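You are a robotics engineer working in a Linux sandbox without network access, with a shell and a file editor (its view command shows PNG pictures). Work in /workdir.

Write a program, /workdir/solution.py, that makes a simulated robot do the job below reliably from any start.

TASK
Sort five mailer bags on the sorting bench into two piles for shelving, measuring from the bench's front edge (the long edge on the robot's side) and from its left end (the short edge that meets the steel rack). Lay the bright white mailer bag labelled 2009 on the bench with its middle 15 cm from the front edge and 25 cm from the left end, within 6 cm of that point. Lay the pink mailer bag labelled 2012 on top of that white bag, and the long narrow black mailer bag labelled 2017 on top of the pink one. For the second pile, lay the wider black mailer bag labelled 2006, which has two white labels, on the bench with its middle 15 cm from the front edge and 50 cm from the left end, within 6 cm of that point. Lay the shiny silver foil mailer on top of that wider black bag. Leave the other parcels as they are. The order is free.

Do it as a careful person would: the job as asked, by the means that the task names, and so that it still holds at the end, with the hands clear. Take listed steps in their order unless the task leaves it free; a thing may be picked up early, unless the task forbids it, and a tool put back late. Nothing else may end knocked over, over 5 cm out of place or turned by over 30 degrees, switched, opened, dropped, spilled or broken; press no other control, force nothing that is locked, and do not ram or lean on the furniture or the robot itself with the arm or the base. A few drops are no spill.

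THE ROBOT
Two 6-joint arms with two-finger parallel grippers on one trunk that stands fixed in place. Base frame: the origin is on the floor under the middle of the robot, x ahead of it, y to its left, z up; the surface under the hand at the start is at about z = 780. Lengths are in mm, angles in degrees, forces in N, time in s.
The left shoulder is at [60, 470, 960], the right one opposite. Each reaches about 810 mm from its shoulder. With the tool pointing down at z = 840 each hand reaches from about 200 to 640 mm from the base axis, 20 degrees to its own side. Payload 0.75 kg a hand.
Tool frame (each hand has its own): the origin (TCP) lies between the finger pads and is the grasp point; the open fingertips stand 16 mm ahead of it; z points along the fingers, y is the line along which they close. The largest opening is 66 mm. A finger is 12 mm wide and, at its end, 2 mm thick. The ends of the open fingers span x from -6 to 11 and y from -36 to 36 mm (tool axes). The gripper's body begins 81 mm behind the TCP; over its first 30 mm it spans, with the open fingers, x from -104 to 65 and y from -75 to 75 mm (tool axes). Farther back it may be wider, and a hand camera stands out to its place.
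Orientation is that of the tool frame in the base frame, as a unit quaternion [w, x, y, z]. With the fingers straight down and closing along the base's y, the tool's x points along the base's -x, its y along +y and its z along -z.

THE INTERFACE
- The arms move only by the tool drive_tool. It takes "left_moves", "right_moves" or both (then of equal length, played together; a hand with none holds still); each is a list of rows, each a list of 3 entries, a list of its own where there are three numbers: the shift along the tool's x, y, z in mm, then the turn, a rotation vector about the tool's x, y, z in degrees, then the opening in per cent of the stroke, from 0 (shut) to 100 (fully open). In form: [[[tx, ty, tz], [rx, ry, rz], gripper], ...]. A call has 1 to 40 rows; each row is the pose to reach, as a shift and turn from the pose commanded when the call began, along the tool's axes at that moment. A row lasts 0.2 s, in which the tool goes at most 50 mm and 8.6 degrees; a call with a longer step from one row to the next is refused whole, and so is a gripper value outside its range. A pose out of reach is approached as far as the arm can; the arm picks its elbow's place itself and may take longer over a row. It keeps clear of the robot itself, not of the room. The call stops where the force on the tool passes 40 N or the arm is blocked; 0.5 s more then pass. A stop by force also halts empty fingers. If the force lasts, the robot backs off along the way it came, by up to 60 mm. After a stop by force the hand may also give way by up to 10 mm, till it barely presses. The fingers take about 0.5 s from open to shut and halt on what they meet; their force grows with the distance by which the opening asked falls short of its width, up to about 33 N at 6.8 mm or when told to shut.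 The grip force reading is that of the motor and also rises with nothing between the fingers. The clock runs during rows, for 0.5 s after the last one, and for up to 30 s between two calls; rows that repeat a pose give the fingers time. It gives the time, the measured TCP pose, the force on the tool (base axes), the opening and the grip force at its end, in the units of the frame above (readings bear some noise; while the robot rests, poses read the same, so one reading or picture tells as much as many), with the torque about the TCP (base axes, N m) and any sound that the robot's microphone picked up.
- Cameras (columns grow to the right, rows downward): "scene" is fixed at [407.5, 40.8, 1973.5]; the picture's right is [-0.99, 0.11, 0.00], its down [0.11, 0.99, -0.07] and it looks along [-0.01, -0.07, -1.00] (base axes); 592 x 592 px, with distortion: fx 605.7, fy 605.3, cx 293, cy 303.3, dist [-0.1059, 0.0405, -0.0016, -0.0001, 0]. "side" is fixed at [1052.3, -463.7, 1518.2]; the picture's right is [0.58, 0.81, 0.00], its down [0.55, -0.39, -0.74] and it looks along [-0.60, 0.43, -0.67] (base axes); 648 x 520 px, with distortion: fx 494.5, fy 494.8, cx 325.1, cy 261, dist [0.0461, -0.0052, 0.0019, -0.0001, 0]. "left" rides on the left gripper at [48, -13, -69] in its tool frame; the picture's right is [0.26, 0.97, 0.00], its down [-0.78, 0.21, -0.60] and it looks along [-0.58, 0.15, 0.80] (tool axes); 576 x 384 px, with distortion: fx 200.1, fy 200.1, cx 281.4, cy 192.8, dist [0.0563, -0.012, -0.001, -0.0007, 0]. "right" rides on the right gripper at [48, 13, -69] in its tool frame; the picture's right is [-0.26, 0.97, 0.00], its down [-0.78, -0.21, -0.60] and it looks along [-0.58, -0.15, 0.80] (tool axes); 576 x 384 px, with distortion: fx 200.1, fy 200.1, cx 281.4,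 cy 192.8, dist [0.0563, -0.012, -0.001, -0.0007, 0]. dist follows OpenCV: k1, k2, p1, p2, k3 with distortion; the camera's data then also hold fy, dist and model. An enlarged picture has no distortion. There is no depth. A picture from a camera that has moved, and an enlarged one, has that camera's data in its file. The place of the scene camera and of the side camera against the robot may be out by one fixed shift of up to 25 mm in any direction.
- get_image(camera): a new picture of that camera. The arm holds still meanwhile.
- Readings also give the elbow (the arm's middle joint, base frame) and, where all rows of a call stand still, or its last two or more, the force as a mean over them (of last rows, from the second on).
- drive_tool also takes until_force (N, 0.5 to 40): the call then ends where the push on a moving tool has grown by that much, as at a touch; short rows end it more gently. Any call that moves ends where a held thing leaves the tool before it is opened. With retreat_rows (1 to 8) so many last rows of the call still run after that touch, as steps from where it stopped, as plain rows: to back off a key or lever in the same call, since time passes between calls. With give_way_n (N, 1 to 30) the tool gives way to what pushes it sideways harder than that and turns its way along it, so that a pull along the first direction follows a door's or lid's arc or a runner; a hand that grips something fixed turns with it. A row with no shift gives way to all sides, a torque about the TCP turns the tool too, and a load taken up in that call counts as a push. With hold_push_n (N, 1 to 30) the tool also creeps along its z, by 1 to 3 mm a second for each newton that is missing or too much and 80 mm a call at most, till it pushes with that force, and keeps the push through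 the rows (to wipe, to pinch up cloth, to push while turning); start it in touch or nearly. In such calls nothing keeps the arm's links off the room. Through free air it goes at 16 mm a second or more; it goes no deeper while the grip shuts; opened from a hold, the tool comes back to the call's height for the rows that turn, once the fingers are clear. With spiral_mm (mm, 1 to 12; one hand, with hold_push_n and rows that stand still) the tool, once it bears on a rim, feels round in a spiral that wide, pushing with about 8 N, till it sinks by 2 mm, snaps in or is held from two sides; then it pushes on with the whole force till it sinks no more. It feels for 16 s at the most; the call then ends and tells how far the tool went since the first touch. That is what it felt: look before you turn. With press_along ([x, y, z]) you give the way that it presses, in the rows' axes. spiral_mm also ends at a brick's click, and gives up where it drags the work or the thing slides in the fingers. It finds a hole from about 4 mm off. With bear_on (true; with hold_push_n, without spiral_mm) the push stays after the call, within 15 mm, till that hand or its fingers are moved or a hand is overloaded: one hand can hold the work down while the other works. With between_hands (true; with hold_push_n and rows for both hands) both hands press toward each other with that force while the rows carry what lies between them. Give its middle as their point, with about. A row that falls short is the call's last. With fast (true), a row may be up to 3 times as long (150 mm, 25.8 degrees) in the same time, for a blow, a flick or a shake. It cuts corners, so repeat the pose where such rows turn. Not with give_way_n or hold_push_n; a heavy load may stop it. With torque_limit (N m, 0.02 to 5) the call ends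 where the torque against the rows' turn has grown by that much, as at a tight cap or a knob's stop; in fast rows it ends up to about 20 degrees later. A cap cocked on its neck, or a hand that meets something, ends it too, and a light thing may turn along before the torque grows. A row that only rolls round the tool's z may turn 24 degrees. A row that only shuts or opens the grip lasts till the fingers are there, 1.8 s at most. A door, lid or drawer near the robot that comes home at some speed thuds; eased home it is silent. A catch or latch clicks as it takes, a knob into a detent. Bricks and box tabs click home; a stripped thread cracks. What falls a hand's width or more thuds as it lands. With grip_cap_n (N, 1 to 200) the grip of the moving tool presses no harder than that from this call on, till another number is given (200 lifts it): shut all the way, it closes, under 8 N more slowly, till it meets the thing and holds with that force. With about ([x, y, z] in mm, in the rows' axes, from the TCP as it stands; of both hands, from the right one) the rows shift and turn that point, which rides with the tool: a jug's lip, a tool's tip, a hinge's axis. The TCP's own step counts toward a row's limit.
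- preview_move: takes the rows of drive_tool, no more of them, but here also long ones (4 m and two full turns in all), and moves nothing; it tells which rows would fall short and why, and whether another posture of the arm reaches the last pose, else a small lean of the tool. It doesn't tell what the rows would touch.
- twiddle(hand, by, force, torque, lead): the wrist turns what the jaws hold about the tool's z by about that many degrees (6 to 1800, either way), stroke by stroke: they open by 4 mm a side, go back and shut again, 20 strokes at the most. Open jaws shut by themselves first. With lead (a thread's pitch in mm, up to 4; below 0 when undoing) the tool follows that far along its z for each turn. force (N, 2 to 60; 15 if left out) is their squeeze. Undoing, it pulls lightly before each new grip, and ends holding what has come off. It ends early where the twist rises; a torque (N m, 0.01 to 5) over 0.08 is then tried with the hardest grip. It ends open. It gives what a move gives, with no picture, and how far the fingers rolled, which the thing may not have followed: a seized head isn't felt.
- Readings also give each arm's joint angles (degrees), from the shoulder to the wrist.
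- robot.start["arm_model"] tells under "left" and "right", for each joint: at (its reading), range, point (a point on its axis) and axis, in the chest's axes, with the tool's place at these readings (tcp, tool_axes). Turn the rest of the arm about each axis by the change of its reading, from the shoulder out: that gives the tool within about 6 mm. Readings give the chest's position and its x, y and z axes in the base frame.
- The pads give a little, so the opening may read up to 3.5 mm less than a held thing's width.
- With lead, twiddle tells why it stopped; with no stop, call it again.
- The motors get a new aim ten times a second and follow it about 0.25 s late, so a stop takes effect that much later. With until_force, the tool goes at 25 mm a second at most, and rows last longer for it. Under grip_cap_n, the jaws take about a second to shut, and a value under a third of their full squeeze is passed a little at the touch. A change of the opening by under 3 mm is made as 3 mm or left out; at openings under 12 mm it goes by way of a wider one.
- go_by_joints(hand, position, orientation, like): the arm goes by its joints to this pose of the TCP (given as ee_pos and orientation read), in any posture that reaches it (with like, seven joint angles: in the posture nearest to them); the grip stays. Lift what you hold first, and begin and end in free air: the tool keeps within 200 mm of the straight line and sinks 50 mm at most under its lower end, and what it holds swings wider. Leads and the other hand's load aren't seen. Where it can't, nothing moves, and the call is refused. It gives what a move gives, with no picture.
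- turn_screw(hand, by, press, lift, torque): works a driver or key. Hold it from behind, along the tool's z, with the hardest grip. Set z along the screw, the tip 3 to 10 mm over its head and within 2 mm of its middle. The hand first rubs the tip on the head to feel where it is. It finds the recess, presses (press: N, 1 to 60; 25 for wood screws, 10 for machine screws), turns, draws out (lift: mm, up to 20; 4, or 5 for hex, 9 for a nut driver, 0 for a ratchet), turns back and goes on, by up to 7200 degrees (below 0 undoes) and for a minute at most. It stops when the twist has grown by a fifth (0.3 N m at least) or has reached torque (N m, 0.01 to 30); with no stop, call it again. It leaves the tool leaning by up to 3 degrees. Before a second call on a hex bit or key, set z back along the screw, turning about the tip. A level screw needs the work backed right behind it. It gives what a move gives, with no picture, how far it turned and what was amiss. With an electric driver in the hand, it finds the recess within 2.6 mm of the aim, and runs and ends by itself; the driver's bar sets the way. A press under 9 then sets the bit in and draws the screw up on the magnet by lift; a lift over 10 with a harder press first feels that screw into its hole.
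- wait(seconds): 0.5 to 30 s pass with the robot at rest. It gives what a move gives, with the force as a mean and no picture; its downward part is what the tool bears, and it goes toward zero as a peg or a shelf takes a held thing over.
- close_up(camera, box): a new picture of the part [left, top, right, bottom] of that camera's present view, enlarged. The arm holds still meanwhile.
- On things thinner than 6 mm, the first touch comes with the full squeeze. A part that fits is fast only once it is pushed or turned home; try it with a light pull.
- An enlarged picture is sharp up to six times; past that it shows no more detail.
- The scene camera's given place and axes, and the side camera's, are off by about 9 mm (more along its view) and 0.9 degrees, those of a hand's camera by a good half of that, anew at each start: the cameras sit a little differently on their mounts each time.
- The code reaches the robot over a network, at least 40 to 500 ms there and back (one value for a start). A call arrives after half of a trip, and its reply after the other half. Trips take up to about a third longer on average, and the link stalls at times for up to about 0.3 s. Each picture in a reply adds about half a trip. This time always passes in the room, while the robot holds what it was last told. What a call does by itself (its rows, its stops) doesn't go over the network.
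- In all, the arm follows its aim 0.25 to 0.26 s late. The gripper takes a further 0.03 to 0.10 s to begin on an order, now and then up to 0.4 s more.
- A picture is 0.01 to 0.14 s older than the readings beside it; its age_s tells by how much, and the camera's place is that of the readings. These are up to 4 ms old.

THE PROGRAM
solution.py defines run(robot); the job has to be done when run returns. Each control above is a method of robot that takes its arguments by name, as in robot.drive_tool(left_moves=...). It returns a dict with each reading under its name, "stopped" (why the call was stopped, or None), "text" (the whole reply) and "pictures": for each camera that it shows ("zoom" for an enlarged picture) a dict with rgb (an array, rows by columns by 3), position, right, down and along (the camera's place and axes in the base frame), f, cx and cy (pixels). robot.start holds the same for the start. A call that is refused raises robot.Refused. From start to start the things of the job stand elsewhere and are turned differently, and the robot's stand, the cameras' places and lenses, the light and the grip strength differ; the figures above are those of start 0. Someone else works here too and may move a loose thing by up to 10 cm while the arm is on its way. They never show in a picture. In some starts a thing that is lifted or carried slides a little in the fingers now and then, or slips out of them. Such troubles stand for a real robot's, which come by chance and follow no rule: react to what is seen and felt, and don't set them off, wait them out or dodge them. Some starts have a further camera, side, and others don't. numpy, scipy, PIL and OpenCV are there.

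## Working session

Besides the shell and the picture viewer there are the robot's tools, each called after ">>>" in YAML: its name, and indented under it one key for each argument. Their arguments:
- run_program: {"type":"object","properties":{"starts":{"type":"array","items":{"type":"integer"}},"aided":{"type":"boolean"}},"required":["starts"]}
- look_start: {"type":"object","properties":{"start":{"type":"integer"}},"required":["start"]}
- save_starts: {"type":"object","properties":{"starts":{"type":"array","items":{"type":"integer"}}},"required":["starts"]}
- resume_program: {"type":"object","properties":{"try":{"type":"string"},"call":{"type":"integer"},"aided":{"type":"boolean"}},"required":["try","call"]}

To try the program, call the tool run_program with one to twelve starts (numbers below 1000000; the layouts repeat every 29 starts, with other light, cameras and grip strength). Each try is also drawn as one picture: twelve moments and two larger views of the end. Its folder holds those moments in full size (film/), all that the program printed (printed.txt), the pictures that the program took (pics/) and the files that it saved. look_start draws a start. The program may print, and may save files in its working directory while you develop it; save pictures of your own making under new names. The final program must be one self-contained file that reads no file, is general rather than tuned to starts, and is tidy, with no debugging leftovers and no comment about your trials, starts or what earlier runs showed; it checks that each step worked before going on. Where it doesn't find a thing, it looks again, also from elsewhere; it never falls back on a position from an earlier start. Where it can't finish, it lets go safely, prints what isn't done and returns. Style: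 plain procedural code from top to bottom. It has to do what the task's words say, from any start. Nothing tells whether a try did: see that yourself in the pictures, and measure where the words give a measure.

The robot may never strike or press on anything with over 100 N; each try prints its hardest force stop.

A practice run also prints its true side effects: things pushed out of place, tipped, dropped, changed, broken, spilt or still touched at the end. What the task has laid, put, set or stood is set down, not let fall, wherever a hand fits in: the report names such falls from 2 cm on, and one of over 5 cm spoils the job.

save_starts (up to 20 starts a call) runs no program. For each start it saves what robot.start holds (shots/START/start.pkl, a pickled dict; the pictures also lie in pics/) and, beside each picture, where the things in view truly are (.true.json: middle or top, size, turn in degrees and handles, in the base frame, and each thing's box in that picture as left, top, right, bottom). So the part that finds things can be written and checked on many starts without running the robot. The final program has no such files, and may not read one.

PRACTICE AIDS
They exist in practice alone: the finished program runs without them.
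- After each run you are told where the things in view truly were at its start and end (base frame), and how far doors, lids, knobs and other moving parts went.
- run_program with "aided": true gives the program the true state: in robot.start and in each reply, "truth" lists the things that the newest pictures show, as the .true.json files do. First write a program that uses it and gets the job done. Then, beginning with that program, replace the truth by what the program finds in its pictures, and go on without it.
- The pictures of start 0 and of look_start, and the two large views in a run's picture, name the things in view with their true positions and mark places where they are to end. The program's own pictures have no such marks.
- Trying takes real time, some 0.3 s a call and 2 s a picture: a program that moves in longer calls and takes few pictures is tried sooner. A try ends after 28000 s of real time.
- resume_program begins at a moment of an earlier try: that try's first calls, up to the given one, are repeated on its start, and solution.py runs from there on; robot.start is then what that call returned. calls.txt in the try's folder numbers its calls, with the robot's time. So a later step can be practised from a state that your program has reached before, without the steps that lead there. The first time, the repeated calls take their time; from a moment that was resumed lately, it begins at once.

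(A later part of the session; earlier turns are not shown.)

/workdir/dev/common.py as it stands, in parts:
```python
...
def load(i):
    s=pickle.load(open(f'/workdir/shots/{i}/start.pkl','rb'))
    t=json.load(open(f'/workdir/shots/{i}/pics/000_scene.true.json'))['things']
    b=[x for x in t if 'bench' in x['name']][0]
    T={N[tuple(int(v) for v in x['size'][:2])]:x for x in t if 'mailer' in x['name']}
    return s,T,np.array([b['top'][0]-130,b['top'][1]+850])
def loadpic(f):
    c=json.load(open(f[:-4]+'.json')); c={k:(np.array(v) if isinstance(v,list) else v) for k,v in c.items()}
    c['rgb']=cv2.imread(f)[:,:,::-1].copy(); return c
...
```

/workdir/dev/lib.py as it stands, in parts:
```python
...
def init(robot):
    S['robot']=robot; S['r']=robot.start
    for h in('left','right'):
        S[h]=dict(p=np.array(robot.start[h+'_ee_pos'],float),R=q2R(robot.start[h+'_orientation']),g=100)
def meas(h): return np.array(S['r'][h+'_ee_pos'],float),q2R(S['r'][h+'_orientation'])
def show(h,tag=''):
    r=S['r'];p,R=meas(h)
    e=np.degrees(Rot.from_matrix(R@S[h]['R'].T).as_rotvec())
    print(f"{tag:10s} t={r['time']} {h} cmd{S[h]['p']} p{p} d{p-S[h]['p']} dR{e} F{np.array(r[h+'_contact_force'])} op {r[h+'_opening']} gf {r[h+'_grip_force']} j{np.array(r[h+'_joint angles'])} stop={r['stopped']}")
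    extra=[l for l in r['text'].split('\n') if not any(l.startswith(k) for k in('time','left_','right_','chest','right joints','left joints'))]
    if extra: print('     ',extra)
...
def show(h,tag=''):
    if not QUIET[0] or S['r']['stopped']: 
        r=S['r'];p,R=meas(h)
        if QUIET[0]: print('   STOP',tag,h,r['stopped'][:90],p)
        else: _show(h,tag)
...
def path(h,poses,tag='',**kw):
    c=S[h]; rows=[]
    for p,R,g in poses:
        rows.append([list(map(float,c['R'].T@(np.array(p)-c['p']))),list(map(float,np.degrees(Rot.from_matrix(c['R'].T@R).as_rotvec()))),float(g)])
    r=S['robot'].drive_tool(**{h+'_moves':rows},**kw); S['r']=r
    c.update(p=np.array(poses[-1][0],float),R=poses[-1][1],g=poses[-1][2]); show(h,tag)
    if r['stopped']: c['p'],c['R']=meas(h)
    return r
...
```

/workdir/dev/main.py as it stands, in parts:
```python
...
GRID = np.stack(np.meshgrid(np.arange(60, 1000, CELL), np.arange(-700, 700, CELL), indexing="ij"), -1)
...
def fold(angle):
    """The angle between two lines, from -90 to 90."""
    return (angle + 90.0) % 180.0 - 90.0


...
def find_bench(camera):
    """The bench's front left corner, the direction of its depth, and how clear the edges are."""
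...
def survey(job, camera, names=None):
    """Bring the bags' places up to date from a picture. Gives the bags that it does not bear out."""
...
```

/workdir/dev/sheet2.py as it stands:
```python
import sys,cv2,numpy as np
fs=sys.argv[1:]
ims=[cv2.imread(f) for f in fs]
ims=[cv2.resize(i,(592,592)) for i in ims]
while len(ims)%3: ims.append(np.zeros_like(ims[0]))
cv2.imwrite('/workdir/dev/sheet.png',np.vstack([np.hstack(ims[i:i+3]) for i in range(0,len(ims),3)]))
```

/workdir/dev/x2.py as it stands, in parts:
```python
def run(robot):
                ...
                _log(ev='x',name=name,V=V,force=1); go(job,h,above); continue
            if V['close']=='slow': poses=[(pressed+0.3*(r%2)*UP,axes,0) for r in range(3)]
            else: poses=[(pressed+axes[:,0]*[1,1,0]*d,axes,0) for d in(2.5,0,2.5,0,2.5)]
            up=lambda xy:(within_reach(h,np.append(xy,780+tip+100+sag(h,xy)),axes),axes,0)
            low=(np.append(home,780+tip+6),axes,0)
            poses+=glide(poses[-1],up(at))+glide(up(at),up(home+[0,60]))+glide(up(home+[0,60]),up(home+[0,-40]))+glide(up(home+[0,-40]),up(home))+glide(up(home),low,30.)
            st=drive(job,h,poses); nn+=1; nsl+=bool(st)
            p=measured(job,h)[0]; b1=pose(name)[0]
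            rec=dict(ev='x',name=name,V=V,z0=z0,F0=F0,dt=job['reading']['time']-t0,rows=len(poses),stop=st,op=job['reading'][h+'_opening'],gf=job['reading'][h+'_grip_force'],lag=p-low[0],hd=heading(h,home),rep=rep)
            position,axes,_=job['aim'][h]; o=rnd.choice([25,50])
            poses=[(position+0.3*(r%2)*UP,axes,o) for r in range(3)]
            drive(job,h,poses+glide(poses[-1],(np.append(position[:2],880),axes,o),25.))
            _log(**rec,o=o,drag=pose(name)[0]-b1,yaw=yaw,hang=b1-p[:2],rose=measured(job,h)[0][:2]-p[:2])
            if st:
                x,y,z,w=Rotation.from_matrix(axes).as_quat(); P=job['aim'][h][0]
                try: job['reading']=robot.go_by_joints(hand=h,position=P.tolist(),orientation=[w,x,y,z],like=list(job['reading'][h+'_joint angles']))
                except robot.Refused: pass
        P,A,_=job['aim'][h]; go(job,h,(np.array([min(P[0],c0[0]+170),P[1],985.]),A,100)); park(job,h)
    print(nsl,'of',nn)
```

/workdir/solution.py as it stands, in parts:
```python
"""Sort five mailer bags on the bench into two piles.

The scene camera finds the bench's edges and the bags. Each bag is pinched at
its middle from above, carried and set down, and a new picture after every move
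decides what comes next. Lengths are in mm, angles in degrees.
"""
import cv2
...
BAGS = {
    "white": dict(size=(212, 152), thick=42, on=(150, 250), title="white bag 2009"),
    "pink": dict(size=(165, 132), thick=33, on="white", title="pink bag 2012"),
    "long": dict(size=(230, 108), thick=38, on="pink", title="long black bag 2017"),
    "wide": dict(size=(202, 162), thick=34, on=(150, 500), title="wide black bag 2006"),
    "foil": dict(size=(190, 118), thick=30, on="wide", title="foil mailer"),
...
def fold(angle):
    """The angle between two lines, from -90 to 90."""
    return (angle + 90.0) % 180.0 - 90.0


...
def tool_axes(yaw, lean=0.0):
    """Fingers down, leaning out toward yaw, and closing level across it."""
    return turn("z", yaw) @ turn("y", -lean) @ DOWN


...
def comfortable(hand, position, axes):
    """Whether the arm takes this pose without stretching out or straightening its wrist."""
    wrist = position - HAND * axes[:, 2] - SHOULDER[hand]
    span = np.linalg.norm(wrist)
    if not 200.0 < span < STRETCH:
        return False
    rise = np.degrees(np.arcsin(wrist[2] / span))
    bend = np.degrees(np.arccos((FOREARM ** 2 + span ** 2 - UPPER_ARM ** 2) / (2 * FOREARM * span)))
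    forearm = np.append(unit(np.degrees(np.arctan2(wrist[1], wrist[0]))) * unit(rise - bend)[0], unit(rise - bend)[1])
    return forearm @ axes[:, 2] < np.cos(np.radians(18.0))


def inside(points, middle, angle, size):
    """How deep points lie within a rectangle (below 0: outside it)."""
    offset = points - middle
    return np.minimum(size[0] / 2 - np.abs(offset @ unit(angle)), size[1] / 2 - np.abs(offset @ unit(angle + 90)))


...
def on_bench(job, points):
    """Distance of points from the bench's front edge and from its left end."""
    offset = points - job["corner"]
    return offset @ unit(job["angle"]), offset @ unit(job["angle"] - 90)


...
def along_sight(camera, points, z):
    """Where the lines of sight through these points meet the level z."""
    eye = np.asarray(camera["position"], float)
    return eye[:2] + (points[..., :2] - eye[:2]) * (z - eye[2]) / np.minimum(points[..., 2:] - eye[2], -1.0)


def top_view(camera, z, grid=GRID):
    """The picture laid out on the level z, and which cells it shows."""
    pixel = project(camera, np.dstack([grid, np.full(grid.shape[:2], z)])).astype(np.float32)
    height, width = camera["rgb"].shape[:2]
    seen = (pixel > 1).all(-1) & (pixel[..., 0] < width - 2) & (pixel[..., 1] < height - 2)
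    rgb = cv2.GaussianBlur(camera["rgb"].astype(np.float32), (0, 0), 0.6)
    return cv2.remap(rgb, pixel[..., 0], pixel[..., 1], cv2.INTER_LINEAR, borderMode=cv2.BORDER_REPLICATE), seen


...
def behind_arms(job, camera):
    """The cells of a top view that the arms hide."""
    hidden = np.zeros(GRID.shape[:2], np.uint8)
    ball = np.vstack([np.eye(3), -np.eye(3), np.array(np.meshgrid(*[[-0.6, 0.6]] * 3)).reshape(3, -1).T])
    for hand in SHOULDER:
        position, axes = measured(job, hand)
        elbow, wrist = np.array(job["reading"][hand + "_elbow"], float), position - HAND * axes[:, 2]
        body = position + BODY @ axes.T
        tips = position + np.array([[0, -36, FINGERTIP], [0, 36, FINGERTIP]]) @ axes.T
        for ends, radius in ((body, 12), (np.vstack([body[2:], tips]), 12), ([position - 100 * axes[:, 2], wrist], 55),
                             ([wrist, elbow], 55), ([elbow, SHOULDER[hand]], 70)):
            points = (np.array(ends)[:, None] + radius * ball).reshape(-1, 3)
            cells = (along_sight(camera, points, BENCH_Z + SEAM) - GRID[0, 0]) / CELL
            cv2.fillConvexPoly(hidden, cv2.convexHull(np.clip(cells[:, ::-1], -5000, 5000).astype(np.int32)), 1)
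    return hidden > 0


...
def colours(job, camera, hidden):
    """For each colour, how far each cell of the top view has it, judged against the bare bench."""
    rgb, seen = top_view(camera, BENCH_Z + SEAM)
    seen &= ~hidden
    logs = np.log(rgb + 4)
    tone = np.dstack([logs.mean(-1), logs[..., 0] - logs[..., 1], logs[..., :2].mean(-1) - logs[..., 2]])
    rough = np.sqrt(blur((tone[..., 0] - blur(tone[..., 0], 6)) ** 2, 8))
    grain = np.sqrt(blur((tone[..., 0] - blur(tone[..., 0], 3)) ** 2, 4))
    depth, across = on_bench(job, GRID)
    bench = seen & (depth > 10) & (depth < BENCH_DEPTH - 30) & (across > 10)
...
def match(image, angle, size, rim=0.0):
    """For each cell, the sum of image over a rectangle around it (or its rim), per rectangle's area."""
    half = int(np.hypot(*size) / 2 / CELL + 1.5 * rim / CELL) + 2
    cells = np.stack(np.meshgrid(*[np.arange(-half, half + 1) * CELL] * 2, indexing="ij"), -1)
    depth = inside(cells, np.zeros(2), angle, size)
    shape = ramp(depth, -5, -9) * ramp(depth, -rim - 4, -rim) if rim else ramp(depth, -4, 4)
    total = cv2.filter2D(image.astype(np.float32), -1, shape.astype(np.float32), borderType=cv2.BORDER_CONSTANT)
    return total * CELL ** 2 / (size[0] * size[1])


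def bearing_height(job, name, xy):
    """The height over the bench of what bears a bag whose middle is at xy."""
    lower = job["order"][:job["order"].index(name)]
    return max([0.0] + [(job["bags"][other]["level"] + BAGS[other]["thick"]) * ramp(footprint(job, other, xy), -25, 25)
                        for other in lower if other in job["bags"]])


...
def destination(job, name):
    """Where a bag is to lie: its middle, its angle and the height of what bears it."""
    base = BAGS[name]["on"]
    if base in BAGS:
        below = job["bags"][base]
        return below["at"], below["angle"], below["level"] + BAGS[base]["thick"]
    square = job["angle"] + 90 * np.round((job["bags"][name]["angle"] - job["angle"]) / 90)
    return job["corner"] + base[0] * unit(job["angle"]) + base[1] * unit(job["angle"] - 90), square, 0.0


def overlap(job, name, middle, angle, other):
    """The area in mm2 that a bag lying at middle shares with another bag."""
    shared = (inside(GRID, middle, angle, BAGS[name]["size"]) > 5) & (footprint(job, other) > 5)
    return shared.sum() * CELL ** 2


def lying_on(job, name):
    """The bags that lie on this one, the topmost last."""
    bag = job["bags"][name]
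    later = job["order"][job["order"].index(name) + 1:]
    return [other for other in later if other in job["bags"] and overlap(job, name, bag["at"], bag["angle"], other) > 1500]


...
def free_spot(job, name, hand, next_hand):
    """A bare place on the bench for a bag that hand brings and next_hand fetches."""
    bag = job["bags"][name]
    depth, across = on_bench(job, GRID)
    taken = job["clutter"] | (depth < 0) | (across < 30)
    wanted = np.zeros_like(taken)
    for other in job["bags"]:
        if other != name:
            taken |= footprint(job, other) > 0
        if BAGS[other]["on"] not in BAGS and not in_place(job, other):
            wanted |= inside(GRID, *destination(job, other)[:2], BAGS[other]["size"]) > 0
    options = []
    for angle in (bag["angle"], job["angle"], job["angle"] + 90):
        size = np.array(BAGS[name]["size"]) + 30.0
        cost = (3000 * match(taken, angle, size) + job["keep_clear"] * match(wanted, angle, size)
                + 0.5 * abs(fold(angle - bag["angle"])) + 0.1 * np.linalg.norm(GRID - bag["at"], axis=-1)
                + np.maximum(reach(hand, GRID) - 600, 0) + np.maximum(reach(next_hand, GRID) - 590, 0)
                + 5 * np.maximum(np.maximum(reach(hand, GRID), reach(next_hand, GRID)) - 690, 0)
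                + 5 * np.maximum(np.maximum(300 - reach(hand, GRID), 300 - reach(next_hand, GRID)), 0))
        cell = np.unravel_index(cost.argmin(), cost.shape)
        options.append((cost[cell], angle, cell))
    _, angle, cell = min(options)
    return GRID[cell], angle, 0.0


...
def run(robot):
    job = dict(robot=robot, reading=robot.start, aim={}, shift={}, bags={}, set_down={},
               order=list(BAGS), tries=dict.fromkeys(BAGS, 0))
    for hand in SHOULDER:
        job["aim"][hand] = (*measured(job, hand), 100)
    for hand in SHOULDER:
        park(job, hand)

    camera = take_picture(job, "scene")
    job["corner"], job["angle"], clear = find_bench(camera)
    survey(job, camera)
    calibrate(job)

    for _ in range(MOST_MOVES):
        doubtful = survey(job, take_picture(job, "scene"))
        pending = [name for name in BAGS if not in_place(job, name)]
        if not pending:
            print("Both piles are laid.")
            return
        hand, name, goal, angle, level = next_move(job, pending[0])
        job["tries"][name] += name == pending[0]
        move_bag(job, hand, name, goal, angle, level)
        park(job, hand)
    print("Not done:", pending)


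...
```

>>> save_starts:
  starts: [120,121,122,123,124,125,126,127,128,129,130,131,132,133,134,135,136,137,138,139]

```text
shots/120: start.pkl, pics/000_scene.true.json, pics/000_right.true.json, pics/000_left.true.json, pics/000_side.true.json
shots/121: start.pkl, pics/000_scene.true.json, pics/000_right.true.json, pics/000_left.true.json, pics/000_side.true.json
shots/122: start.pkl, pics/000_scene.true.json, pics/000_right.true.json, pics/000_left.true.json, pics/000_side.true.json
shots/123: start.pkl, pics/000_scene.true.json, pics/000_right.true.json, pics/000_left.true.json, pics/000_side.true.json
shots/124: start.pkl, pics/000_scene.true.json, pics/000_right.true.json, pics/000_left.true.json, pics/000_side.true.json
shots/125: start.pkl, pics/000_scene.true.json, pics/000_right.true.json, pics/000_left.true.json, pics/000_side.true.json
shots/126: start.pkl, pics/000_scene.true.json, pics/000_right.true.json, pics/000_left.true.json, pics/000_side.true.json
shots/127: start.pkl, pics/000_scene.true.json, pics/000_right.true.json, pics/000_left.true.json, pics/000_side.true.json
shots/128: start.pkl, pics/000_scene.true.json, pics/000_right.true.json, pics/000_left.true.json, pics/000_side.true.json
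shots/129: start.pkl, pics/000_scene.true.json, pics/000_right.true.json, pics/000_left.true.json, pics/000_side.true.json
shots/130: start.pkl, pics/000_scene.true.json, pics/000_right.true.json, pics/000_left.true.json, pics/000_side.true.json
shots/131: start.pkl, pics/000_scene.true.json, pics/000_right.true.json, pics/000_left.true.json, pics/000_side.true.json
shots/132: start.pkl, pics/000_scene.true.json, pics/000_right.true.json, pics/000_left.true.json, pics/000_side.true.json
shots/133: start.pkl, pics/000_scene.true.json, pics/000_right.true.json, pics/000_left.true.json, pics/000_side.true.json
shots/134: start.pkl, pics/000_scene.true.json, pics/000_right.true.json, pics/000_left.true.json, pics/000_side.true.json
shots/135: start.pkl, pics/000_scene.true.json, pics/000_right.true.json, pics/000_left.true.json, pics/000_side.true.json
shots/136: start.pkl, pics/000_scene.true.json, pics/000_right.true.json, pics/000_left.true.json, pics/000_side.true.json
shots/137: start.pkl, pics/000_scene.true.json, pics/000_right.true.json, pics/000_left.true.json, pics/000_side.true.json
shots/138: start.pkl, pics/000_scene.true.json, pics/000_right.true.json, pics/000_left.true.json, pics/000_side.true.json
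shots/139: start.pkl, pics/000_scene.true.json, pics/000_right.true.json, pics/000_left.true.json, pics/000_side.true.json
```

>>> save_starts:
  starts: [140,141,142,143,144,145,146,147,148,149,150,151,152,153,154,155,156,157,158,159]

```text
shots/140: start.pkl, pics/000_scene.true.json, pics/000_right.true.json, pics/000_left.true.json, pics/000_side.true.json
shots/141: start.pkl, pics/000_scene.true.json, pics/000_right.true.json, pics/000_left.true.json, pics/000_side.true.json
shots/142: start.pkl, pics/000_scene.true.json, pics/000_right.true.json, pics/000_left.true.json, pics/000_side.true.json
shots/143: start.pkl, pics/000_scene.true.json, pics/000_right.true.json, pics/000_left.true.json, pics/000_side.true.json
shots/144: start.pkl, pics/000_scene.true.json, pics/000_right.true.json, pics/000_left.true.json, pics/000_side.true.json
shots/145: start.pkl, pics/000_scene.true.json, pics/000_right.true.json, pics/000_left.true.json, pics/000_side.true.json
shots/146: start.pkl, pics/000_scene.true.json, pics/000_right.true.json, pics/000_left.true.json, pics/000_side.true.json
shots/147: start.pkl, pics/000_scene.true.json, pics/000_right.true.json, pics/000_left.true.json, pics/000_side.true.json
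shots/148: start.pkl, pics/000_scene.true.json, pics/000_right.true.json, pics/000_left.true.json, pics/000_side.true.json
shots/149: start.pkl, pics/000_scene.true.json, pics/000_right.true.json, pics/000_left.true.json, pics/000_side.true.json
shots/150: start.pkl, pics/000_scene.true.json, pics/000_right.true.json, pics/000_left.true.json, pics/000_side.true.json
shots/151: start.pkl, pics/000_scene.true.json, pics/000_right.true.json, pics/000_left.true.json, pics/000_side.true.json
shots/152: start.pkl, pics/000_scene.true.json, pics/000_right.true.json, pics/000_left.true.json, pics/000_side.true.json
shots/153: start.pkl, pics/000_scene.true.json, pics/000_right.true.json, pics/000_left.true.json, pics/000_side.true.json
shots/154: start.pkl, pics/000_scene.true.json, pics/000_right.true.json, pics/000_left.true.json, pics/000_side.true.json
shots/155: start.pkl, pics/000_scene.true.json, pics/000_right.true.json, pics/000_left.true.json, pics/000_side.true.json
shots/156: start.pkl, pics/000_scene.true.json, pics/000_right.true.json, pics/000_left.true.json, pics/000_side.true.json
shots/157: start.pkl, pics/000_scene.true.json, pics/000_right.true.json, pics/000_left.true.json, pics/000_side.true.json
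shots/158: start.pkl, pics/000_scene.true.json, pics/000_right.true.json, pics/000_left.true.json, pics/000_side.true.json
shots/159: start.pkl, pics/000_scene.true.json, pics/000_right.true.json, pics/000_left.true.json, pics/000_side.true.json
```

```bash
cd /workdir && cat > dev/tv.py <<'E'
import sys,time; sys.path.insert(0,'/workdir/dev')
from common import load,np
import main as M
DIM={'white':83,'pink':103,'long':0,'wide':87,'foil':0}
cam=sys.argv[3] if len(sys.argv)>3 else 'scene'; quiet=len(sys.argv)>4
mq=9; ms=9; mc=0; me=0; n0=0
for i in range(int(sys.argv[1]),int(sys.argv[2])):
    s,T,c0=load(i)
    if cam not in s['pictures']: continue
    c=s['pictures'][cam]; t0=time.time(); n0+=1
    job=dict(reading=s,bags={},order=list(M.BAGS),set_down={},clutter=np.zeros(M.GRID.shape[:2],bool),handled=None)
    job['corner'],job['angle'],q=M.find_bench(c); t1=time.time()
    d=M.survey(job,c)
    sh=np.median([b['at']-T[n]['centre'][:2] for n,b in job['bags'].items()],0)
    ce=job['corner']-c0-sh
    o=f"{i:2d} q{q:.2f} c{ce.round()} a{job['angle']:.1f} "; bad=q<0.45 or np.linalg.norm(ce)>14
    for n in M.BAGS:
        if n in job['bags']:
            b=job['bags'][n]; e=b['at']-T[n]['centre'][:2]-sh; ea=M.fold(b['angle']-T[n]['yaw']-DIM[n])
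            o+=f"{n[:2]} {e[0]:3.0f},{e[1]:3.0f} {ea:3.0f} {b.get('score',0):.2f}/{b.get('shown',0):.1f}|"
            bad|=np.linalg.norm(e)>18 or abs(ea)>15 or b.get('score',1)<0.45*b.get('shown',0)+0.05; me=max(me,np.linalg.norm(e))
        else: o+=f'{n} MISSING |'; bad=True
    mq=min(mq,q); mc=max(mc,np.linalg.norm(ce))
    if bad or not quiet: print(o,f'{time.time()-t1:.1f}',flush=True)
print(n0,'starts; min q',round(mq,2),'max corner',round(mc),'max err',round(me))
E
(python3 dev/tv.py 100 130 scene q > /tmp/a.txt &  python3 dev/tv.py 130 160 scene q > /tmp/b.txt; wait); cat /tmp/a.txt /tmp/b.txt
```

```text
101 q0.83 c[ 6. -4.] a0.0 wh   2,  0   0 0.72/1.0|pi  -2, -0   0 0.76/1.0|lo   2,  4   4 0.80/1.0|wide MISSING |fo  -2, -4  -2 0.31/0.4| 2.0
102 q0.57 c[-7. -6.] a1.0 wh  -4,  2   1 0.64/1.0|pi   0,  6   1 0.76/1.0|lo   0, -2   4 0.81/1.0|wide MISSING |fo   2, -2  -2 0.72/1.0| 2.3
130 q0.66 c[-0. -2.] a0.0 wh  -1,  2   0 0.41/0.5|pi  -4, -2   0 0.72/0.9|lo   3,  3   0 0.76/1.0|wide MISSING |fo   1, -8  -2 0.76/1.0| 1.9
132 q0.60 c[ 6. 11.] a-0.5 wh   8,  4  -3 0.73/1.0|pi   3,  3   1 0.77/1.0|lo  -3, -3   2 0.77/1.0|wide MISSING |fo  -6, -3  -3 0.73/1.0| 1.8
133 q0.46 c[-0.  0.] a0.0 wh   0,  6  -6 0.55/1.0|pi   1,  6   1 0.73/1.0|lo  -3, -6   3 0.80/1.0|wide MISSING |fo   0, -8  -2 0.73/1.0| 1.9
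134 q0.62 c[-8. -9.] a1.0 wh  -4,  2  -3 0.75/1.0|pi  -0, -2   1 0.75/1.0|lo   4,  2   2 0.78/1.0|wide MISSING |fo   0, -6  -4 0.75/1.0| 1.9
135 q0.71 c[ 3. -5.] a0.5 wh   0,  4  -3 0.74/1.0|pi   0,  3   0 0.73/1.0|lo  -2, -3   2 0.76/1.0|wide MISSING |fo   2, -4  -2 0.72/0.9| 1.8
136 q0.50 c[ 9. -4.] a-0.5 wh  10,  4  -5 0.59/1.0|pi   0,  2   1 0.73/1.0|lo  -1, -2   1 0.78/1.0|wide MISSING |fo   0, -4  -3 0.69/1.0| 1.8
137 q0.70 c[-6. -4.] a1.0 wh  -5,  9  -1 0.72/1.0|pi   0,  5   1 0.76/1.0|lo   0, -5   3 0.77/1.0|wide MISSING |fo   5, -6   0 0.68/0.8| 2.2
141 q0.54 c[-15.   6.] a1.0 wh  -2, 10  -2 0.77/1.0|pi   1,  6   1 0.80/1.0|lo   3,  0   4 0.81/1.0|wi  -6,-12  -1 0.45/0.7|fo   0,-11  -2 0.80/1.0| 2.2
146 q0.73 c[8. 8.] a-1.0 wh   2,  5  -3 0.74/1.0|pi   2,  1   1 0.74/1.0|lo  -2, -1   1 0.79/1.0|wide MISSING |fo -10, -9  -2 0.26/0.4| 1.8
147 q0.42 c[-23.  17.] a1.5 wh  -3, 17  -2 0.65/1.0|pi   3, 11   1 0.80/1.0|lo   0,  0   1 0.82/1.0|wi  -4,-13  -1 0.42/0.6|fo  10, -5   0 0.77/1.0| 1.8
153 q0.57 c[5. 3.] a-0.5 wh   6,  4  -4 0.70/1.0|pi   3,  3   2 0.73/1.0|lo  -3, -3   2 0.80/1.0|wide MISSING |fo  -6, -3  -2 0.77/1.0| 1.8
156 q0.74 c[-0. -8.] a0.5 wh   2,  0  -1 0.67/1.0|pi   2,  4   3 0.69/1.0|lo  -2, -2   3 0.80/1.0|wide MISSING |fo  -2, -0  -2 0.75/1.0| 1.6
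159 q0.45 c[-1. -6.] a0.0 wh   2,  2  -4 0.69/1.0|pi  -4, -2   0 0.76/1.0|lo   3,  3   0 0.79/1.0|wide MISSING |fo  -2, -8  -2 0.76/1.0| 1.7
30 starts; min q 0.42 max corner 29 max err 17Traceback (most recent call last):
  File "/workdir/dev/tv.py", line 8, in <module>
    s,T,c0=load(i)
           ~~~~^^^
  File "/workdir/dev/common.py", line 8, in load
    T={N[tuple(int(v) for v in x['size'][:2])]:x for x in t if 'mailer' in x['name']}
       ~^^^^^^^^^^^^^^^^^^^^^^^^^^^^^^^^^^^^^^
KeyError: (320, 255)
```

```bash
cd /workdir && python3 - <<'E'
import json,collections
c=collections.Counter()
for i in list(range(40))+list(range(100,160)):
    t=json.load(open(f'shots/{i}/pics/000_scene.true.json'))['things']
    k=tuple(sorted((x['name'],tuple(x.get('size',[]))) for x in t))
    c[k]+=1
    if any(tuple(int(v) for v in x.get('size',[0,0])[:2])==(320,255) for x in t): print(i,[x for x in t if 'size' in x and int(x['size'][0])==320])
for k,v in c.most_common(): print(v,k)
E
python3 dev/sheet2.py $(for s in 101 102 132 133 141 147; do echo shots/$s/pics/000_scene.png; done)
```

```text
103 [{'name': 'mailer bag', 'centre': [808.0, 730.0, 802.0], 'size': [320.0, 255.0, 44.0], 'yaw': -90.0, 'tilt': 0, 'foot_top_z': [780.0, 824.0]}]
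49 (('foil mailer', (200.0, 120.0, 37.0)), ('mailer bag', (160.0, 187.0, 40.0)), ('mailer bag', (174.0, 230.0, 53.0)), ('mailer bag', (176.0, 217.0, 46.0)), ('mailer bag', (235.0, 117.0, 50.0)), ('parcel box', (270.0, 240.0, 200.0)), ('sorting bench front', (1640.0, 230.0)))
25 (('foil mailer', (200.0, 120.0, 37.0)), ('mailer bag', (160.0, 187.0, 40.0)), ('mailer bag', (174.0, 230.0, 53.0)), ('mailer bag', (176.0, 217.0, 46.0)), ('mailer bag', (235.0, 117.0, 50.0)), ('parcel box', (130.0, 160.0, 70.0)), ('parcel box', (270.0, 240.0, 200.0)), ('sorting bench front', (1640.0, 230.0)))
16 (('foil mailer', (200.0, 120.0, 37.0)), ('mailer bag', (160.0, 187.0, 40.0)), ('mailer bag', (174.0, 230.0, 53.0)), ('mailer bag', (176.0, 217.0, 46.0)), ('mailer bag', (235.0, 117.0, 50.0)), ('sorting bench front', (1640.0, 230.0)))
9 (('foil mailer', (200.0, 120.0, 37.0)), ('mailer bag', (160.0, 187.0, 40.0)), ('mailer bag', (174.0, 230.0, 53.0)), ('mailer bag', (176.0, 217.0, 46.0)), ('mailer bag', (235.0, 117.0, 50.0)), ('parcel box', (130.0, 160.0, 70.0)), ('sorting bench front', (1640.0, 230.0)))
1 (('foil mailer', (200.0, 120.0, 37.0)), ('mailer bag', (160.0, 187.0, 40.0)), ('mailer bag', (174.0, 230.0, 53.0)), ('mailer bag', (176.0, 217.0, 46.0)), ('mailer bag', (235.0, 117.0, 50.0)), ('mailer bag', (320.0, 255.0, 44.0)), ('parcel box', (270.0, 240.0, 200.0)), ('sorting bench front', (1640.0, 230.0)))
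```

View /workdir/dev/sheet.png

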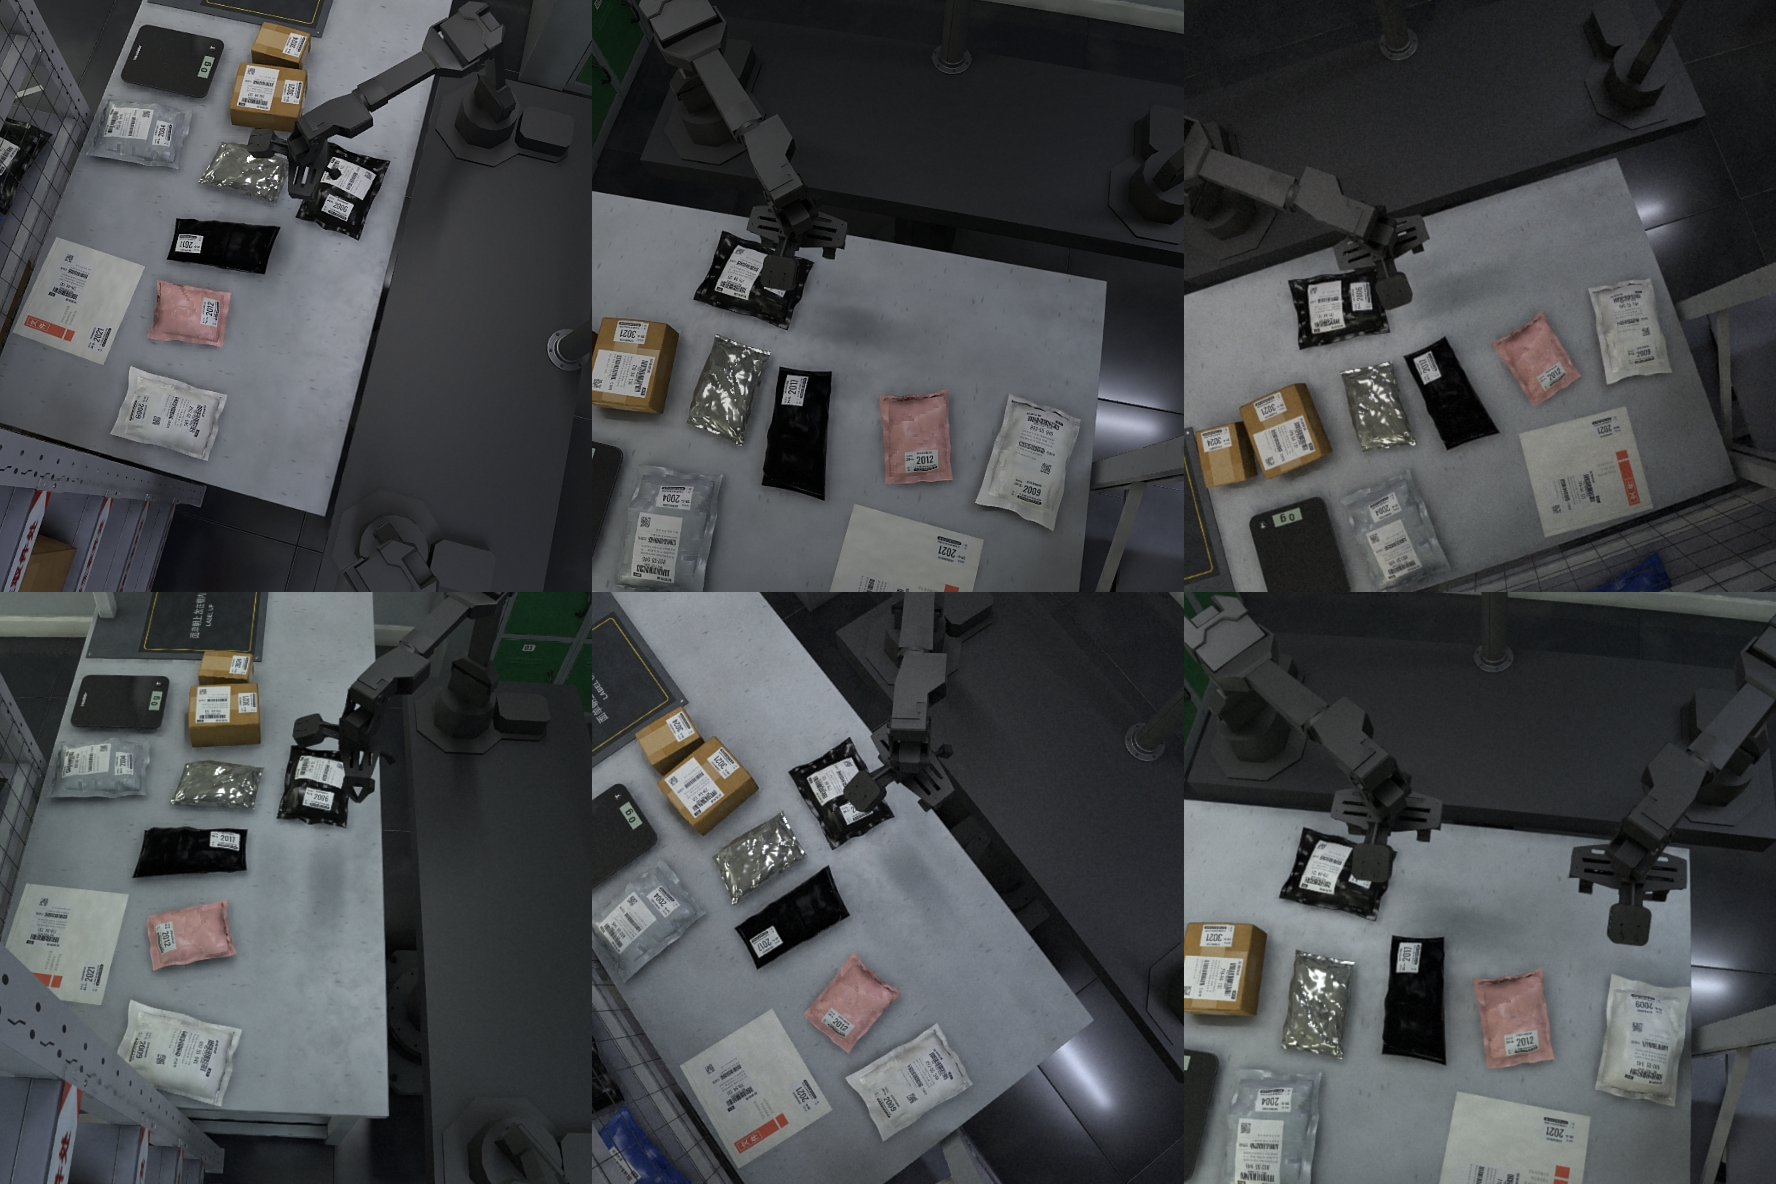

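```bash
cd /workdir && cp dev/main.py dev/main_old.py && cat > dev/main.py <<'E'
"""Sort five mailer bags on the bench into two piles.

The scene camera finds the bench's edges and the bags. Each bag is pinched at
its middle from above, carried low and set down, and a new picture after every
move decides what comes next. Lengths are in mm, angles in degrees.
"""
import cv2
import numpy as np
from scipy.spatial.transform import Rotation

# ---------------------------------------------------------------- the job

BENCH_Z = 780.0
BENCH_DEPTH = 750.0
RACK_DEPTH = 280.0                # this far from the front edge, the rack is near the bench's left end
SEAM = 16.0                       # height of a lying bag's outline over what bears it

# Outline, thickness and colour of each bag, and what it is to lie on: another
# bag, or a point on the bench (from the front edge, from the left end).
BAGS = {
    "white": dict(size=(212, 152), thick=42, colour="white", on=(150, 250), title="white bag 2009"),
    "pink": dict(size=(165, 132), thick=33, colour="pink", on="white", title="pink bag 2012"),
    "long": dict(size=(230, 108), thick=38, colour="black", on="pink", title="long black bag 2017"),
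    "wide": dict(size=(202, 162), thick=34, colour="black", on=(150, 500), title="wide black bag 2006"),
    "foil": dict(size=(190, 118), thick=30, colour="foil", on="wide", title="foil mailer"),
}

# How much a spot of each colour speaks for a bag's lying there.
LOOKS = {
    "white": dict(white=1.0, label=1.0, foil=0.2, other=0.1, bench=-1.0, black=-0.5, pink=-0.5, card=-1.0),
    "pink": dict(white=0.0, label=0.0, foil=0.0, other=-0.2, bench=-1.0, black=-0.5, pink=1.0, card=-1.0),
    "long": dict(white=-0.1, label=-0.1, foil=-0.1, other=0.1, bench=-1.0, black=1.0, pink=-0.7, card=-1.0),
    "wide": dict(white=0.5, label=0.5, foil=0.1, other=0.4, bench=-1.0, black=1.0, pink=-0.7, card=-1.0),
    "foil": dict(white=0.2, label=0.1, foil=1.0, other=0.2, bench=-1.0, black=-0.5, pink=-0.7, card=-1.0),
}

MOST_TRIES = 9                    # moves spent on any one bag

# ---------------------------------------------------------------- the robot

SHOULDER = {"left": np.array([60.0, 470.0, 960.0]), "right": np.array([60.0, -470.0, 960.0])}
PARK = {"left": np.array([250.0, 640.0, 1020.0]), "right": np.array([250.0, -640.0, 1020.0])}
LOOKOUT = {"left": np.array([350.0, 130.0, 1170.0]), "right": np.array([350.0, -260.0, 1170.0])}
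TRAVEL_Z = 985.0
UPPER_ARM, FOREARM, HAND, FINGERTIP = 306.0, 300.0, 200.0, 16.0
STRETCH = 586.0                   # farthest comfortable place of the wrist from the shoulder
EASY_REACH, FAR_REACH = 640.0, 715.0
DOWN = np.diag([-1.0, 1.0, -1.0])
UP = np.array([0.0, 0.0, 1.0])

# Corners of the gripper's body, in tool axes.
BODY = np.array([[x, y, z] for z in (-81.0, -125.0)
                 for x, y in ((-104, -35), (-104, 35), (-35, -75), (-35, 75), (65, -75), (65, 75))])

# Top views cover this grid of base frame points.
CELL = 3.0
GRID = np.stack(np.meshgrid(np.arange(60, 1000, CELL), np.arange(-700, 700, CELL), indexing="ij"), -1)


# ---------------------------------------------------------------- geometry

def ramp(value, low, high):
    """0 at low, 1 at high, and level beyond them."""
    return np.clip((value - low) / (high - low), 0.0, 1.0)


def unit(angle):
    return np.array([np.cos(np.radians(angle)), np.sin(np.radians(angle))])


def fold(angle):
    """The angle between two lines, from -90 to 90."""
    return (angle + 90.0) % 180.0 - 90.0


def turn(axis, angle):
    return Rotation.from_euler(axis, angle, degrees=True).as_matrix()


def at_height(xy, z):
    return np.concatenate([xy, np.full(xy.shape[:-1] + (1,), z)], -1)


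def tool_axes(yaw, lean=0.0):
    """Fingers down, leaning out toward yaw, and closing level across it."""
    return turn("z", yaw) @ turn("y", -lean) @ DOWN


def heading(hand, xy):
    return np.degrees(np.arctan2(xy[1] - SHOULDER[hand][1], xy[0] - SHOULDER[hand][0]))


def reach(hand, xy):
    return np.linalg.norm(xy - SHOULDER[hand][:2], axis=-1)


def comfortable(hand, position, axes):
    """Whether the arm takes this pose without stretching out or straightening its wrist."""
    wrist = position - HAND * axes[:, 2] - SHOULDER[hand]
    span = np.linalg.norm(wrist)
    if not 200.0 < span < STRETCH:
        return False
    rise = np.degrees(np.arcsin(wrist[2] / span))
    bend = np.degrees(np.arccos((FOREARM ** 2 + span ** 2 - UPPER_ARM ** 2) / (2 * FOREARM * span)))
    out, up = unit(rise - bend)
    forearm = np.append(out * wrist[:2] / np.linalg.norm(wrist[:2]), up)
    return forearm @ axes[:, 2] < np.cos(np.radians(18.0))


def reachable_pose(hand, position, axes, opening):
    """The pose, drawn toward the shoulder as far as the arm needs."""
    wrist = position - HAND * axes[:, 2] - SHOULDER[hand]
    most = np.sqrt(max(STRETCH ** 2 - wrist[2] ** 2, 0.0))
    return position - np.append(wrist[:2], 0.0) * max(0.0, 1.0 - most / np.linalg.norm(wrist[:2])), axes, opening


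def inside(points, middle, angle, size):
    """How deep points lie within a rectangle (below 0: outside it)."""
    offset = points - middle
    return np.minimum(size[0] / 2 - np.abs(offset @ unit(angle)), size[1] / 2 - np.abs(offset @ unit(angle + 90)))


def on_bench(job, points):
    """Distance of points from the bench's front edge and from its left end."""
    offset = points - job["corner"]
    return offset @ unit(job["angle"]), offset @ unit(job["angle"] - 90)


def footprint(job, name, points=GRID):
    bag = job["bags"][name]
    return inside(points, bag["at"], bag["angle"], BAGS[name]["size"])


def overlap(job, name, middle, angle, other):
    """The area in mm2 that a bag lying at middle shares with another bag."""
    shared = (inside(GRID, middle, angle, BAGS[name]["size"]) > 5) & (footprint(job, other) > 5)
    return shared.sum() * CELL ** 2


def laid_before(job, name):
    """The known bags that can lie under this one."""
    return [other for other in job["order"][:job["order"].index(name)] if other in job["bags"]]


def lying_on(job, name):
    """The bags that lie on this one, the topmost last."""
    bag = job["bags"][name]
    return [other for other in job["order"][job["order"].index(name) + 1:]
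            if other in job["bags"] and overlap(job, name, bag["at"], bag["angle"], other) > 1500]


def bearing_height(job, name, xy):
    """The height over the bench of what bears a bag whose middle is at xy."""
    return max([0.0] + [(job["bags"][other]["level"] + BAGS[other]["thick"]) * ramp(footprint(job, other, xy), -25, 25)
                        for other in laid_before(job, name)])


# ---------------------------------------------------------------- moving the hands
# A pose is (position, axes, opening); job["aim"] holds each hand's last one.

def measured(job, hand):
    w, x, y, z = job["reading"][hand + "_orientation"]
    return np.array(job["reading"][hand + "_ee_pos"], float), Rotation.from_quat([x, y, z, w]).as_matrix()


def glide(start, end, step=40.0, swing=7.0):
    """Poses that lead from start to end, easing in and out."""
    spin = Rotation.from_matrix(start[1].T @ end[1]).as_rotvec()
    rows = max(np.linalg.norm(end[0] - start[0]) / step, np.degrees(np.linalg.norm(spin)) / swing)
    weights = np.ones(int(np.ceil(rows + 1.0)))
    weights[[0, -1]] = 0.5
    return [(start[0] + (end[0] - start[0]) * part, start[1] @ Rotation.from_rotvec(spin * part).as_matrix(), end[2])
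            for part in np.cumsum(weights) / weights.sum()]


def drive(job, hand, poses):
    """Play poses on one hand. Gives why it did not get to the last one, or None."""
    for first in range(0, len(poses), 40):
        part = poses[first:first + 40]
        origin, axes, _ = job["aim"][hand]
        rows = [[(axes.T @ (position - origin)).tolist(),
                 Rotation.from_matrix(axes.T @ goal).as_rotvec(degrees=True).tolist(), float(opening)]
                for position, goal, opening in part]
        try:
            job["reading"] = job["robot"].drive_tool(**{hand + "_moves": rows})
        except job["robot"].Refused:
            return "refused"
        job["aim"][hand] = part[-1]
        trouble = job["reading"]["stopped"]
        if not trouble and first + 40 >= len(poses) and np.linalg.norm(measured(job, hand)[0] - part[-1][0]) > 45:
            trouble = "fell short"
        if trouble:
            job["aim"][hand] = (*measured(job, hand), part[-1][2])
            return trouble
    return None


def go(job, hand, *stations, step=48.0):
    poses = [job["aim"][hand]]
    for station in stations:
        poses += glide(poses[-1], station, step)
    return drive(job, hand, poses[1:])


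def gate(job, hand, xy, axes, opening):
    """The pose over the front of the bench from which xy is reached straight on, clear of the rack."""
    back = max(0.0, on_bench(job, xy)[0] - 170.0)
    return reachable_pose(hand, at_height(xy - back * unit(job["angle"]), TRAVEL_Z), axes, opening)


def park(job, hand):
    """Take the empty hand out of the cameras' way."""
    home = (PARK[hand], tool_axes(heading(hand, PARK[hand])), 100)
    for _ in range(2):
        position, axes, opening = job["aim"][hand]
        low = "corner" in job and position[2] < TRAVEL_Z - 15
        if not go(job, hand, *([gate(job, hand, position[:2], axes, opening)] if low else []), home):
            break
    # An absolute move restores the arm's usual posture and ends any drift between aim and command.
    x, y, z, w = Rotation.from_matrix(home[1]).as_quat()
    try:
        job["reading"] = job["robot"].go_by_joints(hand=hand, position=home[0].tolist(), orientation=[w, x, y, z],
                                                   like=list(job["robot"].start[hand + "_joint angles"]))
        job["aim"][hand] = (*measured(job, hand), 100) if job["reading"]["stopped"] else home
    except job["robot"].Refused:
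        job["aim"][hand] = (*measured(job, hand), 100)


# ---------------------------------------------------------------- pictures

def project(camera, points):
    offset = np.asarray(points, float) - camera["position"]
    depth = np.maximum(offset @ camera["along"], 1.0)
    x, y = offset @ camera["right"] / depth, offset @ camera["down"] / depth
    if "dist" in camera:
        k1, k2, p1, p2, k3 = camera["dist"]
        r2 = np.minimum(x * x + y * y, 3.2)
        k = 1 + k1 * r2 + k2 * r2 ** 2 + k3 * r2 ** 3
        x, y = x * k + 2 * p1 * x * y + p2 * (r2 + 2 * x * x), y * k + p1 * (r2 + 2 * y * y) + 2 * p2 * x * y
    return np.stack([camera["f"] * x + camera["cx"], camera.get("fy", camera["f"]) * y + camera["cy"]], -1)


def along_sight(camera, points, z):
    """Where the lines of sight through these points meet the level z."""
    eye = np.asarray(camera["position"], float)
    return eye[:2] + (points[..., :2] - eye[:2]) * (z - eye[2]) / (points[..., 2:] - eye[2])


def top_view(camera, z, grid=GRID):
    """The picture laid out on the level z, and which cells it shows."""
    pixel = project(camera, at_height(grid, z)).astype(np.float32)
    height, width = camera["rgb"].shape[:2]
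    seen = (pixel > 1).all(-1) & (pixel[..., 0] < width - 2) & (pixel[..., 1] < height - 2)
    rgb = cv2.GaussianBlur(camera["rgb"].astype(np.float32), (0, 0), 0.6)
    return cv2.remap(rgb, pixel[..., 0], pixel[..., 1], cv2.INTER_LINEAR, borderMode=cv2.BORDER_REPLICATE), seen


def blur(image, mm):
    return cv2.GaussianBlur(image.astype(np.float32), (0, 0), mm / CELL)


def sample(image, points):
    cell = ((points - GRID[0, 0]) / CELL).astype(np.float32)
    return cv2.remap(image.astype(np.float32), cell[..., 1], cell[..., 0], cv2.INTER_LINEAR)


def match(image, angle, size, rim=0.0):
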